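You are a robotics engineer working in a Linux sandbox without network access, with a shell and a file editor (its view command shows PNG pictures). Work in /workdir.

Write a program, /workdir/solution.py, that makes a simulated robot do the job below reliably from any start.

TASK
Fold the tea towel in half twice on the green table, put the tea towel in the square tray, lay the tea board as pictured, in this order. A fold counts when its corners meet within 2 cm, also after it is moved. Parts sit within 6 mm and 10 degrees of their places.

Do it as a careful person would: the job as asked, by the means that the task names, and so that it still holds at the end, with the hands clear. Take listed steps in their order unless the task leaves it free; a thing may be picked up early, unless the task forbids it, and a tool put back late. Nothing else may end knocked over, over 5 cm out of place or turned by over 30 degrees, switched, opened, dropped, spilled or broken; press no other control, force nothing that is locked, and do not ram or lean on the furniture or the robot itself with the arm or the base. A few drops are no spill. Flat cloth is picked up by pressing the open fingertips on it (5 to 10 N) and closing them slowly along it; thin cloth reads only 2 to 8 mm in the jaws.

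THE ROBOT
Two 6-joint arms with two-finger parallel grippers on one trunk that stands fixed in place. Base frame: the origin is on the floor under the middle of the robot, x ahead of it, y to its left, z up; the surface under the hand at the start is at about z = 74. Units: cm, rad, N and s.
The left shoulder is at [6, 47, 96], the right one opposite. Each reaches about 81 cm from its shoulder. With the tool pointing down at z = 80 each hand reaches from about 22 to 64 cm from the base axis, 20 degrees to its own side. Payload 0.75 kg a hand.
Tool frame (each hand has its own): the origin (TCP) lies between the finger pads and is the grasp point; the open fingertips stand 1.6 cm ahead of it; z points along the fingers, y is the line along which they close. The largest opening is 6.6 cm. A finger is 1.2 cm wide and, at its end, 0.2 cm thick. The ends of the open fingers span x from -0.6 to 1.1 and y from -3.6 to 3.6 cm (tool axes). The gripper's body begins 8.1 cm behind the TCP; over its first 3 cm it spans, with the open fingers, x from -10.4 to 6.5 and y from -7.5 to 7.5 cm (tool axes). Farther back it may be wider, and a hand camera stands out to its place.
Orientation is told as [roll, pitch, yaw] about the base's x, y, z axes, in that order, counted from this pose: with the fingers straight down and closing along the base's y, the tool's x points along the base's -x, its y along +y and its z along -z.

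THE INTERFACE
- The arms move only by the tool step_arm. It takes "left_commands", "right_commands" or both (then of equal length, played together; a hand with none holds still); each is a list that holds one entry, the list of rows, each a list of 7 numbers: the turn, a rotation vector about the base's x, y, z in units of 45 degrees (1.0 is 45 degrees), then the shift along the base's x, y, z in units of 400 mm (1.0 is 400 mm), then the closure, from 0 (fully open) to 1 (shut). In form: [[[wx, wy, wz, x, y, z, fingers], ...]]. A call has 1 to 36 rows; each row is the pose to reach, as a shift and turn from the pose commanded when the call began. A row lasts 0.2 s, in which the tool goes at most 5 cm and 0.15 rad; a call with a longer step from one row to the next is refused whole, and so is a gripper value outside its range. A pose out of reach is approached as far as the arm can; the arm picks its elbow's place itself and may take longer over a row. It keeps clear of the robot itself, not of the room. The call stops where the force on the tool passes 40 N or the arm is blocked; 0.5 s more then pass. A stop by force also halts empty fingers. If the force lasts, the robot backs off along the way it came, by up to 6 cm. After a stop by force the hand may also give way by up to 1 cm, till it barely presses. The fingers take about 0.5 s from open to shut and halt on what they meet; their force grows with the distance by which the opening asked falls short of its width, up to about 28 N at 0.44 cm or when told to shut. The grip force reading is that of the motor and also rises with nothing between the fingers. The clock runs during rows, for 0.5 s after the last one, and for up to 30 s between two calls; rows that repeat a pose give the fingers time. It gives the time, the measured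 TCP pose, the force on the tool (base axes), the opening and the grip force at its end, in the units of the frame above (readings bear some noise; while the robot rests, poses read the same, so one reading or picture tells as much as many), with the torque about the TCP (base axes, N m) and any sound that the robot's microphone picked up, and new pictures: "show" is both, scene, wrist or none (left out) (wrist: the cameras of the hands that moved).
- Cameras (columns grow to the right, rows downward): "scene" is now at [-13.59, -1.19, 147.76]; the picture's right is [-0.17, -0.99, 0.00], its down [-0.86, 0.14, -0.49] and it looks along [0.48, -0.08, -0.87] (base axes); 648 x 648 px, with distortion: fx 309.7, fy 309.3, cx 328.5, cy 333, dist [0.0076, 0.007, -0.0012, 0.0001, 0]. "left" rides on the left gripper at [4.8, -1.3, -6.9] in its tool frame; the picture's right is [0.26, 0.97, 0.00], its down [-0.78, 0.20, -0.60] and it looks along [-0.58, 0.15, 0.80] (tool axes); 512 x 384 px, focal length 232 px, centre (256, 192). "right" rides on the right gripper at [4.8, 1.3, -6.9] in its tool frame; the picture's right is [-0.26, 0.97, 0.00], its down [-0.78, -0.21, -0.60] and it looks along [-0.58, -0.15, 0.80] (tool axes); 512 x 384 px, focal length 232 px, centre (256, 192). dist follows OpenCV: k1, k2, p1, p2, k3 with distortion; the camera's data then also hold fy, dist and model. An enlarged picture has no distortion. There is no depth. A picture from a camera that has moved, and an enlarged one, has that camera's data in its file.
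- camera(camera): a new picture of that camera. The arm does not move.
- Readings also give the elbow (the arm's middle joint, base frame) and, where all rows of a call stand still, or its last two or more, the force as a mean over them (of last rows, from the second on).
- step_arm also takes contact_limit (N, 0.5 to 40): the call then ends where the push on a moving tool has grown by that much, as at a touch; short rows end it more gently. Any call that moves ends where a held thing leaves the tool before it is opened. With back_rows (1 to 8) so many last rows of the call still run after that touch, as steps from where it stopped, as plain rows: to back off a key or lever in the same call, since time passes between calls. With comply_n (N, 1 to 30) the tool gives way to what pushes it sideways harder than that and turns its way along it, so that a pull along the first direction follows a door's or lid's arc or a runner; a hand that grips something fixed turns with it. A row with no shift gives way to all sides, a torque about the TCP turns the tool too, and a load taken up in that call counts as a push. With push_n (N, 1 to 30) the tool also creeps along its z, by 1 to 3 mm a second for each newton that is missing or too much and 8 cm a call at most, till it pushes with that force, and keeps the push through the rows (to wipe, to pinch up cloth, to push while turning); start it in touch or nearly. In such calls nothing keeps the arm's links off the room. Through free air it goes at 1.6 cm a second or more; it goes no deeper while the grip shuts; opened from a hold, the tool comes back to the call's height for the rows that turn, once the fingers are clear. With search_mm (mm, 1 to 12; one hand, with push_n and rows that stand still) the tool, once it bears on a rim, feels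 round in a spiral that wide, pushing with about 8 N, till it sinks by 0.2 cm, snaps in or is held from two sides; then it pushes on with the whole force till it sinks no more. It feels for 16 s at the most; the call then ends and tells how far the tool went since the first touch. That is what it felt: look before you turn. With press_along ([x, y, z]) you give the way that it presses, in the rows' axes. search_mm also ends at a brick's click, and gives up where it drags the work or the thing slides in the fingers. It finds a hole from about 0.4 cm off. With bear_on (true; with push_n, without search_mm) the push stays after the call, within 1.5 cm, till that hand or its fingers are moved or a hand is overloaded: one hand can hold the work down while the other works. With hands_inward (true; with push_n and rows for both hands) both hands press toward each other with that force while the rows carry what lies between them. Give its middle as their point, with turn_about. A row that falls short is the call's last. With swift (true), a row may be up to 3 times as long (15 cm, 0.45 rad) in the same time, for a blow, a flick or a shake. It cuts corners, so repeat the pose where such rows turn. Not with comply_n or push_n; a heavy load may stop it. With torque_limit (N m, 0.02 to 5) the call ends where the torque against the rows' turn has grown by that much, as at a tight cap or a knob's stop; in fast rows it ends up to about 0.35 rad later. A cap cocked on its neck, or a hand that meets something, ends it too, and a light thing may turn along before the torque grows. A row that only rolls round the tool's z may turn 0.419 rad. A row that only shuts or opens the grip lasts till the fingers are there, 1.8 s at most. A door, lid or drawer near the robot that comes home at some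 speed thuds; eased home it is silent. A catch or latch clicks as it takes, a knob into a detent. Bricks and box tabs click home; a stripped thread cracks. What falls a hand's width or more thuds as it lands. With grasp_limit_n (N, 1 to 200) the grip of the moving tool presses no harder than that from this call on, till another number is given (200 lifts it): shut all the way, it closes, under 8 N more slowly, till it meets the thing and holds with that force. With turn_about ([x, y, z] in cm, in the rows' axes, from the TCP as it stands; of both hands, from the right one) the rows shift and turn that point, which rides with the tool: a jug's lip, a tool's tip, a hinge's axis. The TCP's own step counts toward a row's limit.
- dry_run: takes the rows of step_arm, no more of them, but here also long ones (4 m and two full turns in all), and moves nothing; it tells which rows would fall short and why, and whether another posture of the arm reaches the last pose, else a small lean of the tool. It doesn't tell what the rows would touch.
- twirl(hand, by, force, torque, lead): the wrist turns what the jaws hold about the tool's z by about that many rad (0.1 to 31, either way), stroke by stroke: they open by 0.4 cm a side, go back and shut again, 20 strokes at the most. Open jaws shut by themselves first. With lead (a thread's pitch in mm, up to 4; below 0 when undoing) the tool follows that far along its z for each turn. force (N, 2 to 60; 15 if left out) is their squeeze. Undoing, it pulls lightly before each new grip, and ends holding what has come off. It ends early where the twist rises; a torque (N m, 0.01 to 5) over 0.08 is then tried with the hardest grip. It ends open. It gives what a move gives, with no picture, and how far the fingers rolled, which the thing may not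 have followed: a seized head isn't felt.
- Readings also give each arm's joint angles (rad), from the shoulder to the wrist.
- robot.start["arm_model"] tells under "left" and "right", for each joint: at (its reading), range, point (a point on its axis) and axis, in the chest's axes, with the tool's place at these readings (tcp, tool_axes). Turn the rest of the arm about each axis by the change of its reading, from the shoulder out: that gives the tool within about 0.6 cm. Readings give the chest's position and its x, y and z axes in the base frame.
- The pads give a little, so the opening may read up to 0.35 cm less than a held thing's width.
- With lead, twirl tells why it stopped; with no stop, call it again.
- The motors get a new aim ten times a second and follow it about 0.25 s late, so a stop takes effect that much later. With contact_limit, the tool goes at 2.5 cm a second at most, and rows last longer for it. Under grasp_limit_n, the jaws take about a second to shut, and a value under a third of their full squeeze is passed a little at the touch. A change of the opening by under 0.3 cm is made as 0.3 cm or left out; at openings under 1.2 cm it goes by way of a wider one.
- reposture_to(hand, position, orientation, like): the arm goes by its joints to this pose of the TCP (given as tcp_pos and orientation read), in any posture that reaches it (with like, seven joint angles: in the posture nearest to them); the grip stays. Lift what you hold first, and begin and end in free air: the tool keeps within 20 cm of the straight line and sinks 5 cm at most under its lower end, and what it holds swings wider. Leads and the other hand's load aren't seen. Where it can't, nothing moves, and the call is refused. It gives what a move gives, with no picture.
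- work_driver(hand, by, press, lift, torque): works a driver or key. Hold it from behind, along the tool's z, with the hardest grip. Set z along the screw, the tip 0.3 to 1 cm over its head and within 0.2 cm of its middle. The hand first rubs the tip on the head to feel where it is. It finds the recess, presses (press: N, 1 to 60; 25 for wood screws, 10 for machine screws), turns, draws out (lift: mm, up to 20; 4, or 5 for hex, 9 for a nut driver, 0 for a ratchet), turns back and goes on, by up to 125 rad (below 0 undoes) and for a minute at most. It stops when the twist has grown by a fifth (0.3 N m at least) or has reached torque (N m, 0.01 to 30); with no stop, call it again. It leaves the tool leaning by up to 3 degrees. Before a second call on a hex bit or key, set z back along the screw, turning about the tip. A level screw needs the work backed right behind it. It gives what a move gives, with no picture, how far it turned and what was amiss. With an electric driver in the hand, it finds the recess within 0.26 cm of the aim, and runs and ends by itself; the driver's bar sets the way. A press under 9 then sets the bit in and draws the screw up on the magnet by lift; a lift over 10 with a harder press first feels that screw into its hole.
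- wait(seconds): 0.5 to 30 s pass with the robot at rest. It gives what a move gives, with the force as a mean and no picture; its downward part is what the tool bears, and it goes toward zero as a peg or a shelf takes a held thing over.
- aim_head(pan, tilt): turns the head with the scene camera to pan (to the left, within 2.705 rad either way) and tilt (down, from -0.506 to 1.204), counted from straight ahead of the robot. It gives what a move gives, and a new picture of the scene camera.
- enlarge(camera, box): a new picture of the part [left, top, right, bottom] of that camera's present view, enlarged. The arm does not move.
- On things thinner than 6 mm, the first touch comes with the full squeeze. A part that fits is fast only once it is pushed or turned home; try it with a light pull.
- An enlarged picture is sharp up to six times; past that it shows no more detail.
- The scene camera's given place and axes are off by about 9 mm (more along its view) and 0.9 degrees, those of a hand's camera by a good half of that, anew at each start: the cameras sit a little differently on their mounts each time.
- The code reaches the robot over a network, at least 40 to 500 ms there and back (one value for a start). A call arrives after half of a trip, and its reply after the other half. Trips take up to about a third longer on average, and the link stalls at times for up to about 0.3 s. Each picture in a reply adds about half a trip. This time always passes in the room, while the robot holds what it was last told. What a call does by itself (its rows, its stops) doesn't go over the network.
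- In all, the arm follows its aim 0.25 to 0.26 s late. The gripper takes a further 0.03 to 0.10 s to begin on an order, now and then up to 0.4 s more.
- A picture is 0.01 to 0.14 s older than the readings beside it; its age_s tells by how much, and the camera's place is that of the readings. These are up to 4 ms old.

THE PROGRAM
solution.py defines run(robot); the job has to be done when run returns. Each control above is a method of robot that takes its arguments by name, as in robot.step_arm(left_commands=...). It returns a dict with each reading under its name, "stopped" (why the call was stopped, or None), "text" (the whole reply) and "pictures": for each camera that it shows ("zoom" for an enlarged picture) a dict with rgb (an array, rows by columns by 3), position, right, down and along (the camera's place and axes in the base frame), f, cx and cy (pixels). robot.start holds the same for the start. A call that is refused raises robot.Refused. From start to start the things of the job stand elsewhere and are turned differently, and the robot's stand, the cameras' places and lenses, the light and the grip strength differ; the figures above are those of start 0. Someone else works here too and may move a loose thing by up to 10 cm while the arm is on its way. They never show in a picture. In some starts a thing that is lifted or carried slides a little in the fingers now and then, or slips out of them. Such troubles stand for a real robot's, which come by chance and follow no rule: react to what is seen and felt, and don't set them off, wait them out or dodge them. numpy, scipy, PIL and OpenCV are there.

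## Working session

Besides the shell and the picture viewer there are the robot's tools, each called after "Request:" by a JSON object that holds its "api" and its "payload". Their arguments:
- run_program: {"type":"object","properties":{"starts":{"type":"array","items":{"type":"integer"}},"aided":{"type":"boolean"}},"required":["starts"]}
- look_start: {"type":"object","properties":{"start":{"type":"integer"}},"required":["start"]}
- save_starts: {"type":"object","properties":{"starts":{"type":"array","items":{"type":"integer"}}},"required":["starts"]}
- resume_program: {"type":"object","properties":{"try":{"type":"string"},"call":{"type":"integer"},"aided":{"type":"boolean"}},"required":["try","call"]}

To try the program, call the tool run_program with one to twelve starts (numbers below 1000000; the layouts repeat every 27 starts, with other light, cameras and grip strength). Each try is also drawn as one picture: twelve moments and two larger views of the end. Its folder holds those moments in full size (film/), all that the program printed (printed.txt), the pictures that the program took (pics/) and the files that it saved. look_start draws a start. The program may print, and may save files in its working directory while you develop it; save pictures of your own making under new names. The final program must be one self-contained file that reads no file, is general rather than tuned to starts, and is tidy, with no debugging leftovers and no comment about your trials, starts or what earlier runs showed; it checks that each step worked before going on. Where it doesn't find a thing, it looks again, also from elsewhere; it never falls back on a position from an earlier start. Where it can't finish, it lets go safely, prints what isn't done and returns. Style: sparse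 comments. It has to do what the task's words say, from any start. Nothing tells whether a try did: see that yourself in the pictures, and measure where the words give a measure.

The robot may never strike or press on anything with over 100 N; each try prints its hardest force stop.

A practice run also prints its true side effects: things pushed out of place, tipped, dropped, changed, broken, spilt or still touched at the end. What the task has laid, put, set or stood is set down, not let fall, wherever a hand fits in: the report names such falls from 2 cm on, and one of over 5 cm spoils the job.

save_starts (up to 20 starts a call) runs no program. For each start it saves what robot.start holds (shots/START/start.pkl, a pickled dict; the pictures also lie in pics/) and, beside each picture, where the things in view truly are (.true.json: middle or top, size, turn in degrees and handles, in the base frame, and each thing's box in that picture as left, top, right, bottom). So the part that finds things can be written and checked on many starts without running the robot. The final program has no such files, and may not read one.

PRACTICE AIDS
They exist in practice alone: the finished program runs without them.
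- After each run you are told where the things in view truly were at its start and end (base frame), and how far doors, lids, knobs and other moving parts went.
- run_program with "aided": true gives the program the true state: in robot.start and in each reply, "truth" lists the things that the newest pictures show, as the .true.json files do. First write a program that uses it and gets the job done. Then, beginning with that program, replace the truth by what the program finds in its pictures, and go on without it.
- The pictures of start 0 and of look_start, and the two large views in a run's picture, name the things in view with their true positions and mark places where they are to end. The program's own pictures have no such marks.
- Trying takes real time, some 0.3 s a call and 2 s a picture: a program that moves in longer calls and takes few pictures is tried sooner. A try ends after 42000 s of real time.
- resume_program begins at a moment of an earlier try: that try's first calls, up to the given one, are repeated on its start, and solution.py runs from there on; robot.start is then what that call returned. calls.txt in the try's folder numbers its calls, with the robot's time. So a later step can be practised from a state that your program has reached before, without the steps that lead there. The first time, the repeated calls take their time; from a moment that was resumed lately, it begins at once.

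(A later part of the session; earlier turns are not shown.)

Request:
{"api": "run_program", "payload": {"starts": [54,55,59,61,70,71,72,73,74,76,77,78], "aided": true}}

```text
start 54: the program ran to its end; ended at 1366 s after 655 calls; force stops 0; side effects: none; picture: runs/083_start54/film.png
truly, at the start (base frame, cm): tea towel middle [51.6, -11.8, 75.8], its own corners [[45.7, -4.6, 74.1], [46.5, -14.3, 74.1], [60.8, -20.5, 74.1], [60.4, -1.5, 74.1]], 34% lying open; green table top [58.8, 15.0, 74.0], turned 90.0 degrees; basket top [58.9, 24.0, 74.5], turned -91.0 degrees; bamboo tea board middle [44.7, -37.8, 75.1], turned -85.0 degrees; cup stand middle [30.4, 26.9, 74.6], turned 100.0 degrees; celadon cup middle [38.9, 29.9, 76.0], turned -96.0 degrees; cup stand middle [38.1, 2.0, 74.6], turned 83.0 degrees; celadon cup middle [40.8, 17.5, 76.0], turned 119.0 degrees; cup stand middle [30.4, 16.2, 74.6], turned 74.0 degrees; celadon cup middle [39.6, -19.7, 76.0], turned 100.0 degrees; small clay pot middle [76.0, -43.9, 76.8], turned -60.0 degrees; steel infuser middle [50.8, -0.4, 75.8], turned 100.0 degrees; clay lid middle [65.2, -36.1, 75.5], turned -104.0 degrees; thumb nut middle [35.8, 38.0, 74.5], turned -90.0 degrees; thumb nut middle [30.8, 38.0, 74.5], turned -90.0 degrees; square tray middle [58.9, 24.0, 75.5], turned -91.0 degrees
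truly, at the end (base frame, cm): tea towel middle [44.1, -1.1, 75.4], its own corners [[56.5, 4.7, 75.0], [39.7, -0.1, 74.2], [36.5, -13.4, 74.1], [37.0, 5.5, 74.1]], 34% lying open; green table top [58.8, 15.0, 74.0], turned 90.0 degrees; basket top [58.9, 24.3, 74.5], turned -92.0 degrees; bamboo tea board middle [44.7, -37.8, 75.1], turned -85.0 degrees; cup stand middle [30.4, 26.9, 74.6], turned 100.0 degrees; celadon cup middle [38.9, 29.9, 76.0], turned -96.0 degrees; cup stand middle [42.5, 22.6, 74.6], turned 102.0 degrees; celadon cup middle [32.8, 33.5, 76.0], turned 158.0 degrees; cup stand middle [30.4, 16.2, 74.6], turned 74.0 degrees; celadon cup middle [63.3, -50.6, 76.0], turned 60.0 degrees; small clay pot middle [76.0, -43.9, 76.8], turned -60.0 degrees; steel infuser middle [44.5, 33.9, 75.8], turned -159.0 degrees; clay lid middle [65.2, -36.1, 75.5], turned -104.0 degrees; thumb nut middle [30.8, 43.0, 74.5], turned -90.0 degrees; cell clamp middle [32.8, 49.2, 74.4], turned -90.0 degrees; thumb nut middle [35.8, 43.0, 74.5], turned -90.0 degrees
flat after 5 t 334.6
fold1 stage 1 0.5 T-A [-0.3 -0.1] U-B [-0.5 -0.1]
fold2 stage 2 1.3 A(-0.5,0.4,z0.8) T(0.0,-0.2,z0.6) U(0.0,-0.1,z0.3) B(0.5,-0.0,z0.1) top 1.6
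tray stage 3 0.8 A(-0.2,0.3,z1.2) T(0.2,-0.1,z0.9) U(0.1,-0.0,z0.7) B(-0.0,-0.2,z0.6) top 2.9
FORCED redo
flat after 10 t 1074.4
fold1 stage 1 0.6 T-A [-0.2  0.5] U-B [-0.1 -0.1]
fold2 stage 2 1.1 A(-0.3,0.1,z0.9) T(-0.4,0.2,z0.3) U(0.4,-0.2,z0.3) B(0.4,-0.1,z0.1) top 2.0
tray stage 0 1.9 A(-0.5,0.8,z1.0) T(-0.4,0.6,z0.6) U(0.8,-0.5,z0.7) B(0.2,-0.8,z0.6) top 5.2
enough

start 55: the program ran to its end; ended at 1201 s after 759 calls; force stops 0; side effects: none; picture: runs/083_start55/film.png
truly, at the start (base frame, cm): tea towel middle [51.6, -11.9, 75.8], its own corners [[45.7, -4.6, 74.1], [46.5, -14.3, 74.1], [60.8, -20.5, 74.1], [60.4, -1.5, 74.1]], 34% lying open; green table top [58.8, 15.0, 74.0], turned 90.0 degrees; basket top [55.4, 16.0, 74.5], turned 91.0 degrees; bamboo tea board middle [43.8, -43.5, 75.1], turned -89.0 degrees; cup stand middle [31.6, 31.9, 74.6], turned -108.0 degrees; celadon cup middle [54.0, 34.1, 76.0], turned 166.0 degrees; cup stand middle [34.5, 16.5, 74.6], turned -161.0 degrees; celadon cup middle [30.3, -11.2, 76.0], turned 68.0 degrees; cup stand middle [35.4, -24.0, 74.6], turned -119.0 degrees; celadon cup middle [39.1, 0.4, 76.0], turned 145.0 degrees; small clay pot middle [71.3, -43.5, 76.8], turned 16.0 degrees; steel infuser middle [46.1, -27.1, 75.8], turned 53.0 degrees; clay lid middle [66.7, -15.8, 75.5], turned -70.0 degrees; square tray middle [55.4, 16.0, 75.5], turned 91.0 degrees
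truly, at the end (base frame, cm): tea towel middle [42.1, -11.0, 74.2], its own corners [[22.8, -5.3, 74.0], [45.5, 0.9, 74.3], [61.5, -16.9, 74.7], [36.0, -29.3, 74.1]], 94% lying open; green table top [58.8, 15.0, 74.0], turned 90.0 degrees; basket top [55.1, 16.9, 74.5], turned 88.0 degrees; bamboo tea board middle [43.6, -43.7, 75.1], turned -89.0 degrees; cup stand middle [31.6, 31.9, 74.6], turned -108.0 degrees; celadon cup middle [54.0, 34.1, 76.0], turned 166.0 degrees; cup stand middle [34.5, 16.5, 74.6], turned -161.0 degrees; celadon cup middle [28.4, 22.0, 76.0], turned 137.0 degrees; cup stand middle [63.8, -39.5, 74.6], turned 171.0 degrees; celadon cup middle [38.9, 28.1, 76.0], turned 165.0 degrees; small clay pot middle [71.3, -43.5, 76.8], turned 16.0 degrees; steel infuser middle [63.4, -50.4, 75.8], turned 34.0 degrees; clay lid middle [67.7, -15.3, 75.5], turned -60.0 degrees; thumb nut middle [30.8, 43.0, 74.5], turned -90.0 degrees; cell clamp middle [32.8, 49.2, 74.4], turned -90.0 degrees; thumb nut middle [35.8, 43.0, 74.5], turned -90.0 degrees
flat after 4 t 245.1
fold1 stage 1 1.3 T-A [0.9 0.9] U-B [0.8 0.4]
fold2 stage 1 1.4 T-A [0.7 1.2] U-B [0.6 0.5]
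jaws [0.17]
fold2 stage 1 1.6 T-A [0.8 1.4] U-B [0.6 0.4]
jaws [0.0]
fold2 stage 1 1.6 T-A [0.7 1.4] U-B [0.5 0.4]
jaws [0.14]
fold2 stage 0 1.3 T-A [0.8 1. ] U-B [0.6 0.4]
enough

start 59: the program ran to its end; ended at 1061 s after 570 calls; force stops 0; side effects: none; picture: runs/083_start59/film.png
truly, at the start (base frame, cm): tea towel middle [51.6, -11.9, 75.8], its own corners [[45.7, -4.6, 74.1], [46.5, -14.3, 74.1], [60.8, -20.5, 74.1], [60.4, -1.5, 74.1]], 34% lying open; green table top [58.8, 15.0, 74.0], turned 90.0 degrees; basket top [59.4, 11.7, 74.5], turned -6.0 degrees; bamboo tea board middle [42.8, -43.1, 75.1], turned -92.0 degrees; cup stand middle [35.9, 31.9, 74.6], turned 167.0 degrees; celadon cup middle [51.8, 33.2, 76.0], turned 112.0 degrees; cup stand middle [39.7, 22.2, 74.6], turned -88.0 degrees; celadon cup middle [39.3, -3.4, 76.0], turned 90.0 degrees; cup stand middle [37.5, -14.5, 74.6], turned 176.0 degrees; celadon cup middle [40.8, 11.3, 76.0], turned -113.0 degrees; small clay pot middle [72.7, -46.0, 76.8], turned 111.0 degrees; steel infuser middle [65.5, -32.0, 75.8], turned -68.0 degrees; clay lid middle [46.0, -21.0, 75.5], turned 93.0 degrees; square tray middle [59.4, 11.7, 75.5], turned -6.0 degrees; thumb nut middle [35.8, 38.0, 74.5], turned -90.0 degrees; thumb nut middle [30.8, 38.0, 74.5], turned -90.0 degrees
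truly, at the end (base frame, cm): tea towel middle [34.8, -14.2, 75.1], its own corners [[37.9, -6.8, 74.4], [35.4, -20.8, 74.7], [46.5, -21.7, 74.8], [37.2, 0.3, 74.6]], 41% lying open; green table top [58.8, 15.0, 74.0], turned 90.0 degrees; basket top [59.4, 11.9, 74.5], turned -7.0 degrees; bamboo tea board middle [42.8, -43.1, 75.1], turned -92.0 degrees; cup stand middle [35.9, 31.9, 74.6], turned 167.0 degrees; celadon cup middle [51.8, 33.2, 76.0], turned 112.0 degrees; cup stand middle [39.7, 22.2, 74.6], turned -88.0 degrees; celadon cup middle [29.1, 18.8, 76.0], turned 102.0 degrees; cup stand middle [62.9, -48.5, 74.6], turned 126.0 degrees; celadon cup middle [46.4, 27.2, 76.0], turned -93.0 degrees; small clay pot middle [72.7, -46.0, 76.8], turned 111.0 degrees; steel infuser middle [65.5, -32.0, 75.8], turned -68.0 degrees; clay lid middle [62.5, -41.1, 75.5], turned 58.0 degrees; thumb nut middle [30.8, 43.0, 74.5], turned -90.0 degrees; thumb nut middle [35.8, 43.0, 74.5], turned -90.0 degrees; cell clamp middle [32.8, 49.2, 74.4], turned -90.0 degrees
flat after 4 t 257.8
fold1 stage 1 1.4 T-A [1.2 0.8] U-B [ 0.4 -0.1]
fold2 stage 1 1.4 T-A [0.8 1.2] U-B [0.3 0.1]
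fold2 stage 0 1.9 A(-0.5,-0.8,z0.7) T(0.1,-0.8,z0.5) U(0.3,0.8,z0.2) B(-0.1,0.8,z0.1) top 2.3
flat after 6 t 618.0
fold1 stage 0 3.1 T-A [-3.1  0.4] U-B [-1.  1.]
enough

start 61: the program ran to its end; ended at 1066 s after 630 calls; force stops 0; side effects: none; picture: runs/083_start61/film.png
truly, at the start (base frame, cm): tea towel middle [46.6, -6.8, 75.8], its own corners [[40.7, 0.4, 74.1], [41.5, -9.3, 74.1], [55.8, -15.5, 74.1], [55.4, 3.5, 74.1]], 34% lying open; green table top [53.8, 20.0, 74.0], turned 90.0 degrees; basket top [52.6, 26.5, 74.5], turned -90.0 degrees; bamboo tea board middle [37.1, -31.2, 75.1], turned -3.0 degrees; cup stand middle [27.8, 21.9, 74.6], turned 163.0 degrees; celadon cup middle [32.1, 34.9, 76.0], turned -74.0 degrees; cup stand middle [33.3, -6.7, 74.6], turned -144.0 degrees; celadon cup middle [54.4, 7.4, 76.0], turned 84.0 degrees; cup stand middle [25.6, 3.5, 74.6], turned 75.0 degrees; celadon cup middle [36.4, 8.7, 76.0], turned 90.0 degrees; small clay pot middle [74.1, -36.3, 76.8], turned -171.0 degrees; steel infuser middle [59.9, -40.0, 75.8], turned -9.0 degrees; clay lid middle [63.9, -26.7, 75.5], turned 17.0 degrees; square tray middle [52.6, 26.5, 75.5], turned -90.0 degrees; thumb nut middle [30.8, 43.0, 74.5], turned -90.0 degrees
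truly, at the end (base frame, cm): tea towel middle [41.1, -1.4, 74.6], its own corners [[55.6, 0.5, 74.5], [30.3, 3.0, 74.4], [27.4, 6.7, 74.4], [53.9, 2.1, 74.1]], 46% lying open; green table top [53.8, 20.0, 74.0], turned 90.0 degrees; basket top [52.6, 26.6, 74.5], turned -90.0 degrees; bamboo tea board middle [37.1, -31.2, 75.1], turned -3.0 degrees; cup stand middle [27.8, 21.9, 74.6], turned 163.0 degrees; celadon cup middle [32.1, 34.9, 76.0], turned -74.0 degrees; cup stand middle [52.5, -35.3, 74.6], turned -164.0 degrees; celadon cup middle [27.4, 29.3, 76.0], turned 25.0 degrees; cup stand middle [36.1, 23.5, 74.6], turned 166.0 degrees; celadon cup middle [52.8, -27.3, 76.0], turned 50.0 degrees; small clay pot middle [74.1, -36.3, 76.8], turned -171.0 degrees; steel infuser middle [59.9, -40.0, 75.8], turned -9.0 degrees; clay lid middle [63.9, -26.7, 75.5], turned 17.0 degrees; thumb nut middle [30.8, 43.0, 74.5], turned -90.0 degrees; thumb nut middle [30.8, 48.0, 74.5], turned -90.0 degrees; thumb nut middle [25.8, 43.0, 74.5], turned -90.0 degrees
flat after 4 t 249.7
fold1 stage 1 0.6 T-A [-0.3  0.3] U-B [-0.5  0.4]
fold2 stage 2 1.9 A(-0.6,0.5,z0.9) T(-0.5,0.5,z0.5) U(0.5,-0.3,z0.2) B(0.8,-0.5,z0.1) top 1.9
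tray stage 0 4.9 A(0.2,1.5,z1.0) T(-0.2,1.5,z0.6) U(1.5,0.2,z0.6) B(-1.5,-3.1,z0.6) top 2.7
flat after 17 t 986.8
fold1 stage 0 4.7 T-A [-2.9  3.7] U-B [-1.7  1.6]
enough

start 70: the program ran to its end; ended at 1296 s after 665 calls; force stops 0; side effects: none; picture: runs/083_start70/film.png
truly, at the start (base frame, cm): tea towel middle [55.6, -6.3, 76.0], its own corners [[49.2, 2.0, 74.1], [55.8, -7.4, 74.1], [65.3, -13.6, 74.1], [60.5, 2.3, 74.1]], 33% lying open; green table top [58.8, 15.0, 74.0], turned 90.0 degrees; basket top [58.8, 18.8, 74.5], turned -98.0 degrees; bamboo tea board middle [43.8, -43.5, 75.1], turned -90.0 degrees; cup stand middle [27.9, 31.1, 74.6], turned -21.0 degrees; celadon cup middle [40.1, 30.0, 76.0], turned 42.0 degrees; cup stand middle [37.1, 12.2, 74.6], turned -92.0 degrees; celadon cup middle [39.8, -2.8, 76.0], turned -88.0 degrees; cup stand middle [36.8, 21.1, 74.6], turned 76.0 degrees; celadon cup middle [35.3, -22.3, 76.0], turned -162.0 degrees; small clay pot middle [69.2, -43.9, 76.8], turned -40.0 degrees; steel infuser middle [44.2, -25.9, 75.8], turned 166.0 degrees; clay lid middle [55.0, -26.8, 75.5], turned 0.0 degrees; square tray middle [58.8, 18.8, 75.5], turned -98.0 degrees; thumb nut middle [35.8, 38.0, 74.5], turned -90.0 degrees; thumb nut middle [30.8, 38.0, 74.5], turned -90.0 degrees
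truly, at the end (base frame, cm): tea towel middle [44.6, -3.9, 74.3], its own corners [[57.8, 1.7, 76.1], [30.4, 3.1, 74.8], [30.5, 2.5, 74.3], [58.3, 1.9, 74.9]], 49% lying open; green table top [58.8, 15.0, 74.0], turned 90.0 degrees; basket top [58.8, 18.8, 74.5], turned -98.0 degrees; bamboo tea board middle [43.8, -43.5, 75.1], turned -90.0 degrees; cup stand middle [27.9, 31.1, 74.6], turned -21.0 degrees; celadon cup middle [40.1, 30.0, 76.0], turned 42.0 degrees; cup stand middle [29.6, 16.6, 74.6], turned -92.0 degrees; celadon cup middle [61.2, 35.3, 76.0], turned -38.0 degrees; cup stand middle [36.8, 21.1, 74.6], turned 76.0 degrees; celadon cup middle [63.7, -50.3, 76.0], turned 157.0 degrees; small clay pot middle [69.2, -43.9, 76.8], turned -40.0 degrees; steel infuser middle [31.9, -29.1, 75.8], turned 178.0 degrees; clay lid middle [52.7, -30.6, 75.5], turned 47.0 degrees; thumb nut middle [30.8, 43.0, 74.5], turned -90.0 degrees; thumb nut middle [35.8, 43.0, 74.5], turned -90.0 degrees; cell clamp middle [32.8, 49.2, 74.4], turned -90.0 degrees
flat after 35 t 1194.0
fold1 stage 1 1.3 T-A [-0.1  0.6] U-B [-0.5 -0.3]
FORCED redo
enough

start 71: the program ran to its end; ended at 1064 s after 626 calls; force stops 0; side effects: none; picture: runs/083_start71/film.png
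truly, at the start (base frame, cm): tea towel middle [52.8, -2.7, 75.9], its own corners [[49.1, 4.6, 74.7], [49.1, -5.5, 74.1], [62.0, -9.1, 74.1], [63.1, 1.0, 74.6]], 31% lying open; green table top [58.8, 25.0, 74.0], turned 90.0 degrees; basket top [59.7, 20.8, 74.5], turned 176.0 degrees; bamboo tea board middle [43.8, -33.5, 75.1], turned -90.0 degrees; cup stand middle [43.0, 33.2, 74.6], turned -96.0 degrees; celadon cup middle [35.0, 27.8, 76.0], turned 96.0 degrees; cup stand middle [29.9, 15.7, 74.6], turned 92.0 degrees; celadon cup middle [29.2, -2.4, 76.0], turned -111.0 degrees; cup stand middle [37.9, 16.0, 74.6], turned 162.0 degrees; celadon cup middle [40.4, 7.9, 76.0], turned 95.0 degrees; small clay pot middle [73.6, -36.6, 76.8], turned 90.0 degrees; steel infuser middle [64.0, -17.2, 75.8], turned -30.0 degrees; clay lid middle [40.0, -6.2, 75.5], turned -8.0 degrees; square tray middle [59.7, 20.8, 75.5], turned 176.0 degrees
truly, at the end (base frame, cm): tea towel middle [51.3, -9.4, 75.0], its own corners [[37.5, -11.5, 74.7], [57.8, 6.2, 74.1], [52.5, -1.4, 76.5], [48.9, -20.7, 75.5]], 40% lying open; green table top [58.8, 25.0, 74.0], turned 90.0 degrees; basket top [59.5, 22.2, 74.5], turned 175.0 degrees; bamboo tea board middle [43.8, -33.5, 75.1], turned -90.0 degrees; cup stand middle [43.0, 33.2, 74.6], turned -96.0 degrees; celadon cup middle [35.0, 27.8, 76.0], turned 96.0 degrees; cup stand middle [29.9, 15.7, 74.6], turned 92.0 degrees; celadon cup middle [49.8, 38.1, 76.0], turned -61.0 degrees; cup stand middle [41.0, 22.1, 74.6], turned 162.0 degrees; celadon cup middle [35.5, 36.0, 76.0], turned 125.0 degrees; small clay pot middle [73.6, -36.6, 76.8], turned 90.0 degrees; steel infuser middle [64.0, -17.2, 75.8], turned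 -30.0 degrees; clay lid middle [28.9, 23.7, 75.5], turned -50.0 degrees; thumb nut middle [30.8, 48.0, 74.5], turned -90.0 degrees; thumb nut middle [35.8, 48.0, 74.5], turned -90.0 degrees; thumb nut middle [30.8, 53.0, 74.5], turned -90.0 degrees
flat after 7 t 361.6
fold1 stage 1 1.1 T-A [-0.4  0.9] U-B [-0.6  0.8]
jaws [0.13]
fold2 stage 1 0.9 T-A [-0.3  0.3] U-B [-0.7  0.6]
jaws [0.18]
fold2 stage 1 0.9 T-A [-0.5 -0.1] U-B [-0.8  0.5]
fold2 stage 2 2.8 A(-0.4,-0.8,z2.5) T(0.0,0.0,z1.9) U(0.0,0.5,z0.2) B(0.4,0.3,z0.1) top 2.5
tray stage 0 2.5 A(0.6,-0.6,z2.7) T(0.4,0.4,z1.5) U(-0.6,0.2,z0.7) B(-0.4,0.0,z0.6) top 3.8
flat after 6 t 890.4
fold1 stage 0 3.2 T-A [1.7 0.3] U-B [ 1.5 -2.8]
enough

start 72: the program ran to its end; ended at 1094 s after 593 calls; force stops 0; side effects: none; picture: runs/083_start72/film.png
truly, at the start (base frame, cm): tea towel middle [51.6, -11.9, 75.8], its own corners [[45.7, -4.6, 74.1], [46.5, -14.3, 74.1], [60.8, -20.5, 74.1], [60.4, -1.5, 74.1]], 34% lying open; green table top [58.8, 15.0, 74.0], turned 90.0 degrees; basket top [57.6, 12.7, 74.5], turned -12.0 degrees; bamboo tea board middle [41.9, -42.1, 75.1], turned -96.0 degrees; cup stand middle [65.3, 30.9, 74.6], turned -177.0 degrees; celadon cup middle [42.7, 30.9, 76.0], turned 112.0 degrees; cup stand middle [31.2, 27.1, 74.6], turned 148.0 degrees; celadon cup middle [40.7, 22.6, 76.0], turned -88.0 degrees; cup stand middle [37.8, -2.5, 74.6], turned -138.0 degrees; celadon cup middle [32.9, 12.2, 76.0], turned 33.0 degrees; small clay pot middle [71.8, -43.8, 76.8], turned 179.0 degrees; steel infuser middle [47.1, -21.9, 75.8], turned 56.0 degrees; clay lid middle [56.7, -25.6, 75.5], turned -26.0 degrees; square tray middle [57.6, 12.7, 75.5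], turned -12.0 degrees; thumb nut middle [35.8, 38.0, 74.5], turned -90.0 degrees; thumb nut middle [30.8, 38.0, 74.5], turned -90.0 degrees
truly, at the end (base frame, cm): tea towel middle [49.3, -18.1, 75.1], its own corners [[45.1, -8.3, 74.1], [45.9, -6.8, 74.1], [38.9, -22.9, 74.1], [45.0, -25.2, 74.1]], 35% lying open; green table top [58.8, 15.0, 74.0], turned 90.0 degrees; basket top [57.6, 12.7, 74.5], turned -12.0 degrees; bamboo tea board middle [41.9, -42.1, 75.1], turned -96.0 degrees; cup stand middle [65.3, 30.9, 74.6], turned -177.0 degrees; celadon cup middle [42.7, 30.9, 76.0], turned 112.0 degrees; cup stand middle [31.2, 27.1, 74.6], turned 148.0 degrees; celadon cup middle [40.7, 22.6, 76.0], turned -88.0 degrees; cup stand middle [35.0, 16.9, 74.6], turned -98.0 degrees; celadon cup middle [50.8, 31.1, 76.0], turned 63.0 degrees; small clay pot middle [71.8, -43.8, 76.8], turned 179.0 degrees; steel infuser middle [61.6, -47.4, 75.8], turned 26.0 degrees; clay lid middle [62.0, -40.0, 75.5], turned -56.0 degrees; thumb nut middle [30.8, 43.0, 74.5], turned -90.0 degrees; cell clamp middle [32.8, 49.2, 74.4], turned -90.0 degrees; thumb nut middle [35.8, 43.0, 74.5], turned -90.0 degrees
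flat after 3 t 245.3
fold1 stage 1 2.3 T-A [-0.5 -2.2] U-B [-0.2  0.1]
fold2 stage 1 2.1 T-A [-0.4 -2.1] U-B [-0.3  0.1]
jaws [0.0]
fold2 stage 1 1.9 T-A [-0.3 -1.9] U-B [-0.2  0.1]
jaws [0.16]
fold2 stage 1 2.1 T-A [ 0.1 -2.1] U-B [-0.1  0. ]
jaws [0.16]
fold2 stage 1 2.3 T-A [-0.1 -2.3] U-B [-0.1  0. ]
fold2 stage 0 8.9 A(3.0,-0.1,z3.1) T(-4.0,-4.9,z1.5) U(0.5,2.6,z0.3) B(0.6,2.6,z0.1) top 4.6
enough

start 73: the program ran to its end; ended at 1191 s after 620 calls; force stops 0; side effects: none; picture: runs/083_start73/film.png
truly, at the start (base frame, cm): tea towel middle [48.0, -13.6, 75.9], its own corners [[43.5, -6.2, 74.3], [43.5, -15.6, 74.1], [57.7, -18.9, 74.2], [52.9, -2.9, 74.1]], 34% lying open; green table top [58.8, 15.0, 74.0], turned 90.0 degrees; basket top [57.2, 22.1, 74.5], turned -106.0 degrees; bamboo tea board middle [46.2, -44.3, 75.1], turned -90.0 degrees; cup stand middle [29.6, 26.3, 74.6], turned -86.0 degrees; celadon cup middle [37.8, 27.5, 76.0], turned -26.0 degrees; cup stand middle [36.0, -12.2, 74.6], turned -176.0 degrees; celadon cup middle [51.2, 0.4, 76.0], turned 95.0 degrees; cup stand middle [59.7, 3.0, 74.6], turned 25.0 degrees; celadon cup middle [30.5, 15.1, 76.0], turned -142.0 degrees; small clay pot middle [79.9, -44.4, 76.8], turned -89.0 degrees; steel infuser middle [67.1, -14.0, 75.8], turned -115.0 degrees; clay lid middle [30.6, -21.7, 75.5], turned 29.0 degrees
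truly, at the end (base frame, cm): tea towel middle [44.6, -1.9, 74.4], its own corners [[59.4, 4.3, 74.4], [58.4, 5.2, 74.2], [29.9, 3.2, 74.1], [32.7, 3.8, 74.1]], 51% lying open; green table top [58.8, 15.0, 74.0], turned 90.0 degrees; basket top [57.2, 22.1, 74.5], turned -106.0 degrees; bamboo tea board middle [46.2, -44.3, 75.1], turned -90.0 degrees; cup stand middle [29.6, 26.3, 74.6], turned -86.0 degrees; celadon cup middle [37.8, 27.5, 76.0], turned -26.0 degrees; cup stand middle [29.2, -29.9, 74.6], turned -177.0 degrees; celadon cup middle [44.3, 32.6, 76.0], turned 176.0 degrees; cup stand middle [63.5, 45.7, 74.6], turned 105.0 degrees; celadon cup middle [30.5, 15.1, 76.0], turned -142.0 degrees; small clay pot middle [79.9, -44.4, 76.8], turned -89.0 degrees; steel infuser middle [67.1, -14.0, 75.8], turned -115.0 degrees; clay lid middle [59.3, -29.4, 75.5], turned 19.0 degrees; thumb nut middle [30.8, 43.0, 74.5], turned -90.0 degrees; cell clamp middle [32.8, 49.2, 74.4], turned -90.0 degrees; thumb nut middle [35.8, 43.0, 74.5], turned -90.0 degrees
flat after 9 t 403.5
fold1 stage 1 0.9 T-A [-0.6  0.1] U-B [-0.8  0. ]
fold2 stage 0 2.0 A(-0.8,1.0,z1.0) T(0.3,-0.3,z0.4) U(0.0,-0.4,z0.3) B(0.5,-0.3,z0.1) top 2.5
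flat after 14 t 1074.6
fold1 stage 0 3.0 T-A [2.9 0.7] U-B [ 0.9 -1. ]
enough

start 74: the program ran to its end; ended at 1091 s after 586 calls; force stops 0; side effects: none; picture: runs/083_start74/film.png
truly, at the start (base frame, cm): tea towel middle [56.0, -8.3, 75.8], its own corners [[49.8, -0.1, 74.1], [57.3, -8.1, 74.1], [66.0, -15.5, 74.2], [59.8, -0.2, 74.1]], 33% lying open; green table top [63.8, 20.0, 74.0], turned 90.0 degrees; basket top [63.0, 20.8, 74.5], turned -90.0 degrees; bamboo tea board middle [48.8, -38.5, 75.1], turned -90.0 degrees; cup stand middle [33.0, 36.2, 74.6], turned -61.0 degrees; celadon cup middle [63.9, 39.6, 76.0], turned -4.0 degrees; cup stand middle [41.2, 8.5, 74.6], turned 147.0 degrees; celadon cup middle [38.1, -12.8, 76.0], turned -111.0 degrees; cup stand middle [31.5, 15.2, 74.6], turned -83.0 degrees; celadon cup middle [44.7, 32.9, 76.0], turned 148.0 degrees; small clay pot middle [77.8, -39.6, 76.8], turned -13.0 degrees; steel infuser middle [64.8, -20.9, 75.8], turned 93.0 degrees; clay lid middle [50.0, -18.1, 75.5], turned -1.0 degrees
truly, at the end (base frame, cm): tea towel middle [45.4, -7.9, 74.8], its own corners [[44.0, 4.0, 74.2], [61.4, -2.9, 74.9], [46.3, -18.0, 74.1], [28.0, -14.9, 74.0]], 69% lying open; green table top [63.8, 20.0, 74.0], turned 90.0 degrees; basket top [63.0, 22.0, 74.5], turned -93.0 degrees; bamboo tea board middle [48.8, -38.5, 75.1], turned -90.0 degrees; cup stand middle [33.0, 36.2, 74.6], turned -61.0 degrees; celadon cup middle [63.9, 39.6, 76.0], turned -4.0 degrees; cup stand middle [38.9, 19.8, 74.6], turned 157.0 degrees; celadon cup middle [34.3, 27.8, 76.0], turned -151.0 degrees; cup stand middle [31.5, 15.2, 74.6], turned -83.0 degrees; celadon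 cup middle [44.7, 32.9, 76.0], turned 148.0 degrees; small clay pot middle [77.8, -39.6, 76.8], turned -13.0 degrees; steel infuser middle [68.5, -34.3, 75.8], turned 84.0 degrees; clay lid middle [68.6, -44.4, 75.5], turned -32.0 degrees; thumb nut middle [35.8, 43.0, 74.5], turned -90.0 degrees; thumb nut middle [35.8, 48.0, 74.5], turned -90.0 degrees; thumb nut middle [40.8, 43.0, 74.5], turned -90.0 degrees
flat after 5 t 316.9
fold1 stage 1 0.9 T-A [0.4 0.8] U-B [ 0.3 -0.1]
fold2 stage 2 15.3 A(-6.3,-9.5,z0.8) T(2.1,2.9,z0.6) U(2.4,3.1,z0.1) B(1.7,3.4,z0.1) top 3.4
tray stage 0 22.1 A(-11.0,-12.1,z0.6) T(4.1,3.8,z1.2) U(4.0,4.1,z0.6) B(2.9,4.1,z0.6) top 3.6
flat after 10 t 841.5
fold1 stage 1 1.7 T-A [-0.7  1.3] U-B [-0.5  1.1]
fold2 stage 0 1.9 A(-0.5,0.3,z1.3) T(0.1,0.9,z0.4) U(-0.1,-0.2,z0.1) B(0.5,-1.0,z0.3) top 3.9
enough

start 76: the program ran to its end; ended at 1073 s after 666 calls; force stops 0; side effects: none; picture: runs/083_start76/film.png
truly, at the start (base frame, cm): tea towel middle [57.1, -16.1, 75.8], its own corners [[47.4, -6.0, 75.2], [54.4, -19.2, 74.1], [65.5, -24.9, 74.1], [65.2, -6.9, 74.1]], 37% lying open; green table top [58.8, 10.0, 74.0], turned 90.0 degrees; basket top [66.1, 16.2, 74.5], turned 171.0 degrees; bamboo tea board middle [43.8, -48.5, 75.1], turned -90.0 degrees; cup stand middle [29.0, 27.2, 74.6], turned -100.0 degrees; celadon cup middle [40.1, 27.6, 76.0], turned -81.0 degrees; cup stand middle [46.4, 18.6, 74.6], turned 20.0 degrees; celadon cup middle [32.0, -5.8, 76.0], turned 93.0 degrees; cup stand middle [37.6, 14.2, 74.6], turned 165.0 degrees; celadon cup middle [44.9, -1.1, 76.0], turned -65.0 degrees; small clay pot middle [67.1, -51.0, 76.8], turned -71.0 degrees; steel infuser middle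 [55.4, -34.5, 75.8], turned 82.0 degrees; clay lid middle [64.9, -37.9, 75.5], turned -69.0 degrees; thumb nut middle [30.8, 33.0, 74.5], turned -90.0 degrees
truly, at the end (base frame, cm): tea towel middle [47.3, -14.0, 74.3], its own corners [[55.6, -26.2, 74.4], [37.8, -27.2, 74.1], [31.1, -4.4, 74.1], [55.3, -1.0, 74.3]], 80% lying open; green table top [58.8, 10.0, 74.0], turned 90.0 degrees; basket top [66.1, 17.9, 74.5], turned 166.0 degrees; bamboo tea board middle [43.8, -48.5, 75.1], turned -90.0 degrees; cup stand middle [29.0, 27.2, 74.6], turned -100.0 degrees; celadon cup middle [40.1, 27.6, 76.0], turned -81.0 degrees; cup stand middle [46.4, 18.6, 74.6], turned 20.0 degrees; celadon cup middle [28.8, 19.1, 76.0], turned 107.0 degrees; cup stand middle [37.6, 14.2, 74.6], turned 165.0 degrees; celadon cup middle [51.8, 24.9, 76.0], turned -45.0 degrees; small clay pot middle [67.1, -51.0, 76.8], turned -71.0 degrees; steel infuser middle [55.4, -34.5, 75.8], turned 82.0 degrees; clay lid middle [64.9, -37.9, 75.5], turned -69.0 degrees; cell clamp middle [32.8, 44.2, 74.4], turned -90.0 degrees; cell clamp middle [32.8, 49.0, 74.4], turned -90.0 degrees; thumb nut middle [30.8, 38.0, 74.5], turned -90.0 degrees
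flat after 4 t 210.0
fold1 stage 1 1.7 T-A [0.5 1.6] U-B [0.6 0.2]
jaws [0.17]
fold2 stage 1 1.2 T-A [0.3 1.1] U-B [0.6 0.3]
jaws [0.17]
fold2 stage 1 0.7 T-A [0.2 0.6] U-B [0.5 0.3]
jaws [0.17]
fold2 stage 0 0.5 T-A [0.2 0.5] U-B [0.4 0.3]
enough

start 77: the program ran to its end; ended at 1292 s after 728 calls; force stops 0; side effects: none; picture: runs/083_start77/film.png
truly, at the start (base frame, cm): tea towel middle [51.6, -16.9, 75.8], its own corners [[45.7, -9.6, 74.1], [46.5, -19.3, 74.1], [60.8, -25.5, 74.1], [60.4, -6.5, 74.1]], 34% lying open; green table top [58.8, 10.0, 74.0], turned 90.0 degrees; basket top [58.0, 5.0, 74.5], turned 1.0 degrees; bamboo tea board middle [42.7, -47.6, 75.1], turned -92.0 degrees; cup stand middle [32.7, 25.8, 74.6], turned 56.0 degrees; celadon cup middle [44.0, 27.4, 76.0], turned -157.0 degrees; cup stand middle [33.8, 15.6, 74.6], turned -41.0 degrees; celadon cup middle [33.1, -17.8, 76.0], turned 90.0 degrees; cup stand middle [41.8, -5.3, 74.6], turned -95.0 degrees; celadon cup middle [39.9, 5.0, 76.0], turned 157.0 degrees; small clay pot middle [78.7, -51.9, 76.8], turned -159.0 degrees; steel infuser middle [67.0, -30.6, 75.8], turned -82.0 degrees; clay lid middle [54.7, -28.4, 75.5], turned 171.0 degrees; square tray middle [58.0, 5.0, 75.5], turned 1.0 degrees; thumb nut middle [30.8, 33.0, 74.5], turned -90.0 degrees; thumb nut middle [35.8, 33.0, 74.5], turned -90.0 degrees
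truly, at the end (base frame, cm): tea towel middle [42.2, -21.9, 74.7], its own corners [[56.3, -10.4, 74.3], [30.4, -11.9, 74.1], [29.7, -35.1, 74.2], [52.6, -32.0, 75.0]], 79% lying open; green table top [58.8, 10.0, 74.0], turned 90.0 degrees; basket top [58.0, 5.0, 74.5], turned 1.0 degrees; bamboo tea board middle [42.8, -47.6, 75.1], turned -92.0 degrees; cup stand middle [32.4, -52.1, 76.2], turned 56.0 degrees; celadon cup middle [32.5, -52.3, 78.4], turned 102.0 degrees; cup stand middle [39.7, -47.4, 76.2], turned -155.0 degrees; celadon cup middle [39.8, -47.3, 78.4], turned 43.0 degrees; cup stand middle [32.9, -42.4, 76.2], turned 156.0 degrees; celadon cup middle [32.8, -42.4, 78.4], turned 89.0 degrees; small clay pot middle [51.4, -48.1, 78.4], turned -93.0 degrees; steel infuser middle [51.6, -47.8, 79.6], turned -128.0 degrees; clay lid middle [51.5, -47.8, 82.1], turned 148.0 degrees; cell clamp middle [32.8, 44.2, 74.4], turned -90.0 degrees; cell clamp middle [32.8, 49.0, 74.4], turned -90.0 degrees; thumb nut middle [30.8, 38.0, 74.5], turned -90.0 degrees
trouble the towel could not be spread

start 78: the program ran to its end; ended at 1062 s after 631 calls; force stops 0; side effects: none; picture: runs/083_start78/film.png
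truly, at the start (base frame, cm): tea towel middle [51.6, -21.9, 75.8], its own corners [[45.7, -14.6, 74.1], [46.5, -24.3, 74.1], [60.8, -30.5, 74.1], [60.4, -11.5, 74.1]], 34% lying open; green table top [58.8, 5.0, 74.0], turned 90.0 degrees; basket top [58.0, 12.2, 74.5], turned 2.0 degrees; bamboo tea board middle [44.6, -42.0, 75.1], turned 89.0 degrees; cup stand middle [41.2, -0.6, 74.6], turned -108.0 degrees; celadon cup middle [38.1, 19.0, 76.0], turned -106.0 degrees; cup stand middle [35.6, -14.3, 74.6], turned 176.0 degrees; celadon cup middle [31.3, 6.6, 76.0], turned 116.0 degrees; cup stand middle [40.1, -25.6, 74.6], turned 77.0 degrees; celadon cup middle [53.0, -5.4, 76.0], turned 32.0 degrees; small clay pot middle [73.8, -55.8, 76.8], turned -139.0 degrees; steel infuser middle [66.1, -29.2, 75.8], turned -83.0 degrees; clay lid middle [67.0, -42.5, 75.5], turned -86.0 degrees; square tray middle [58.0, 12.2, 75.5], turned 2.0 degrees; thumb nut middle [35.8, 28.0, 74.5], turned -90.0 degrees; thumb nut middle [30.8, 28.0, 74.5], turned -90.0 degrees
truly, at the end (base frame, cm): tea towel middle [47.7, -15.1, 75.3], its own corners [[44.1, -12.2, 74.1], [41.0, -8.6, 75.0], [59.3, -19.9, 74.1], [50.5, -22.6, 74.6]], 30% lying open; green table top [58.8, 5.0, 74.0], turned 90.0 degrees; basket top [58.2, 12.7, 74.5], turned 1.0 degrees; bamboo tea board middle [44.6, -42.2, 75.1], turned 90.0 degrees; cup stand middle [35.9, 16.5, 74.6], turned -129.0 degrees; celadon cup middle [29.8, 21.3, 76.0], turned -116.0 degrees; cup stand middle [46.5, -57.5, 74.6], turned 106.0 degrees; celadon cup middle [39.6, 23.7, 76.0], turned 117.0 degrees; cup stand middle [38.1, -57.2, 74.6], turned 47.0 degrees; celadon cup middle [54.7, -57.4, 76.0], turned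 -17.0 degrees; small clay pot middle [73.8, -55.8, 76.8], turned -139.0 degrees; steel infuser middle [66.1, -29.2, 75.8], turned -83.0 degrees; clay lid middle [67.0, -42.5, 75.5], turned -86.0 degrees; contact plate middle [32.8, 50.5, 75.5], turned -90.0 degrees; cell clamp middle [32.8, 44.0, 74.4], turned -90.0 degrees; contact plate middle [32.8, 54.5, 75.5], turned -90.0 degrees
flat after 12 t 457.4
fold1 stage 1 1.4 T-A [-1.3  0.4] U-B [-0.5  0.9]
fold2 stage 0 1.4 T-A [-1.4 -0.3] U-B [-1.   0.9]
flat after 13 t 923.8
fold1 stage 1 1.9 T-A [ 0.4 -1.9] U-B [-0.6  0.7]
fold2 stage 0 2.0 T-A [ 1.  -1.7] U-B [-0.8  0.5]
enough
```

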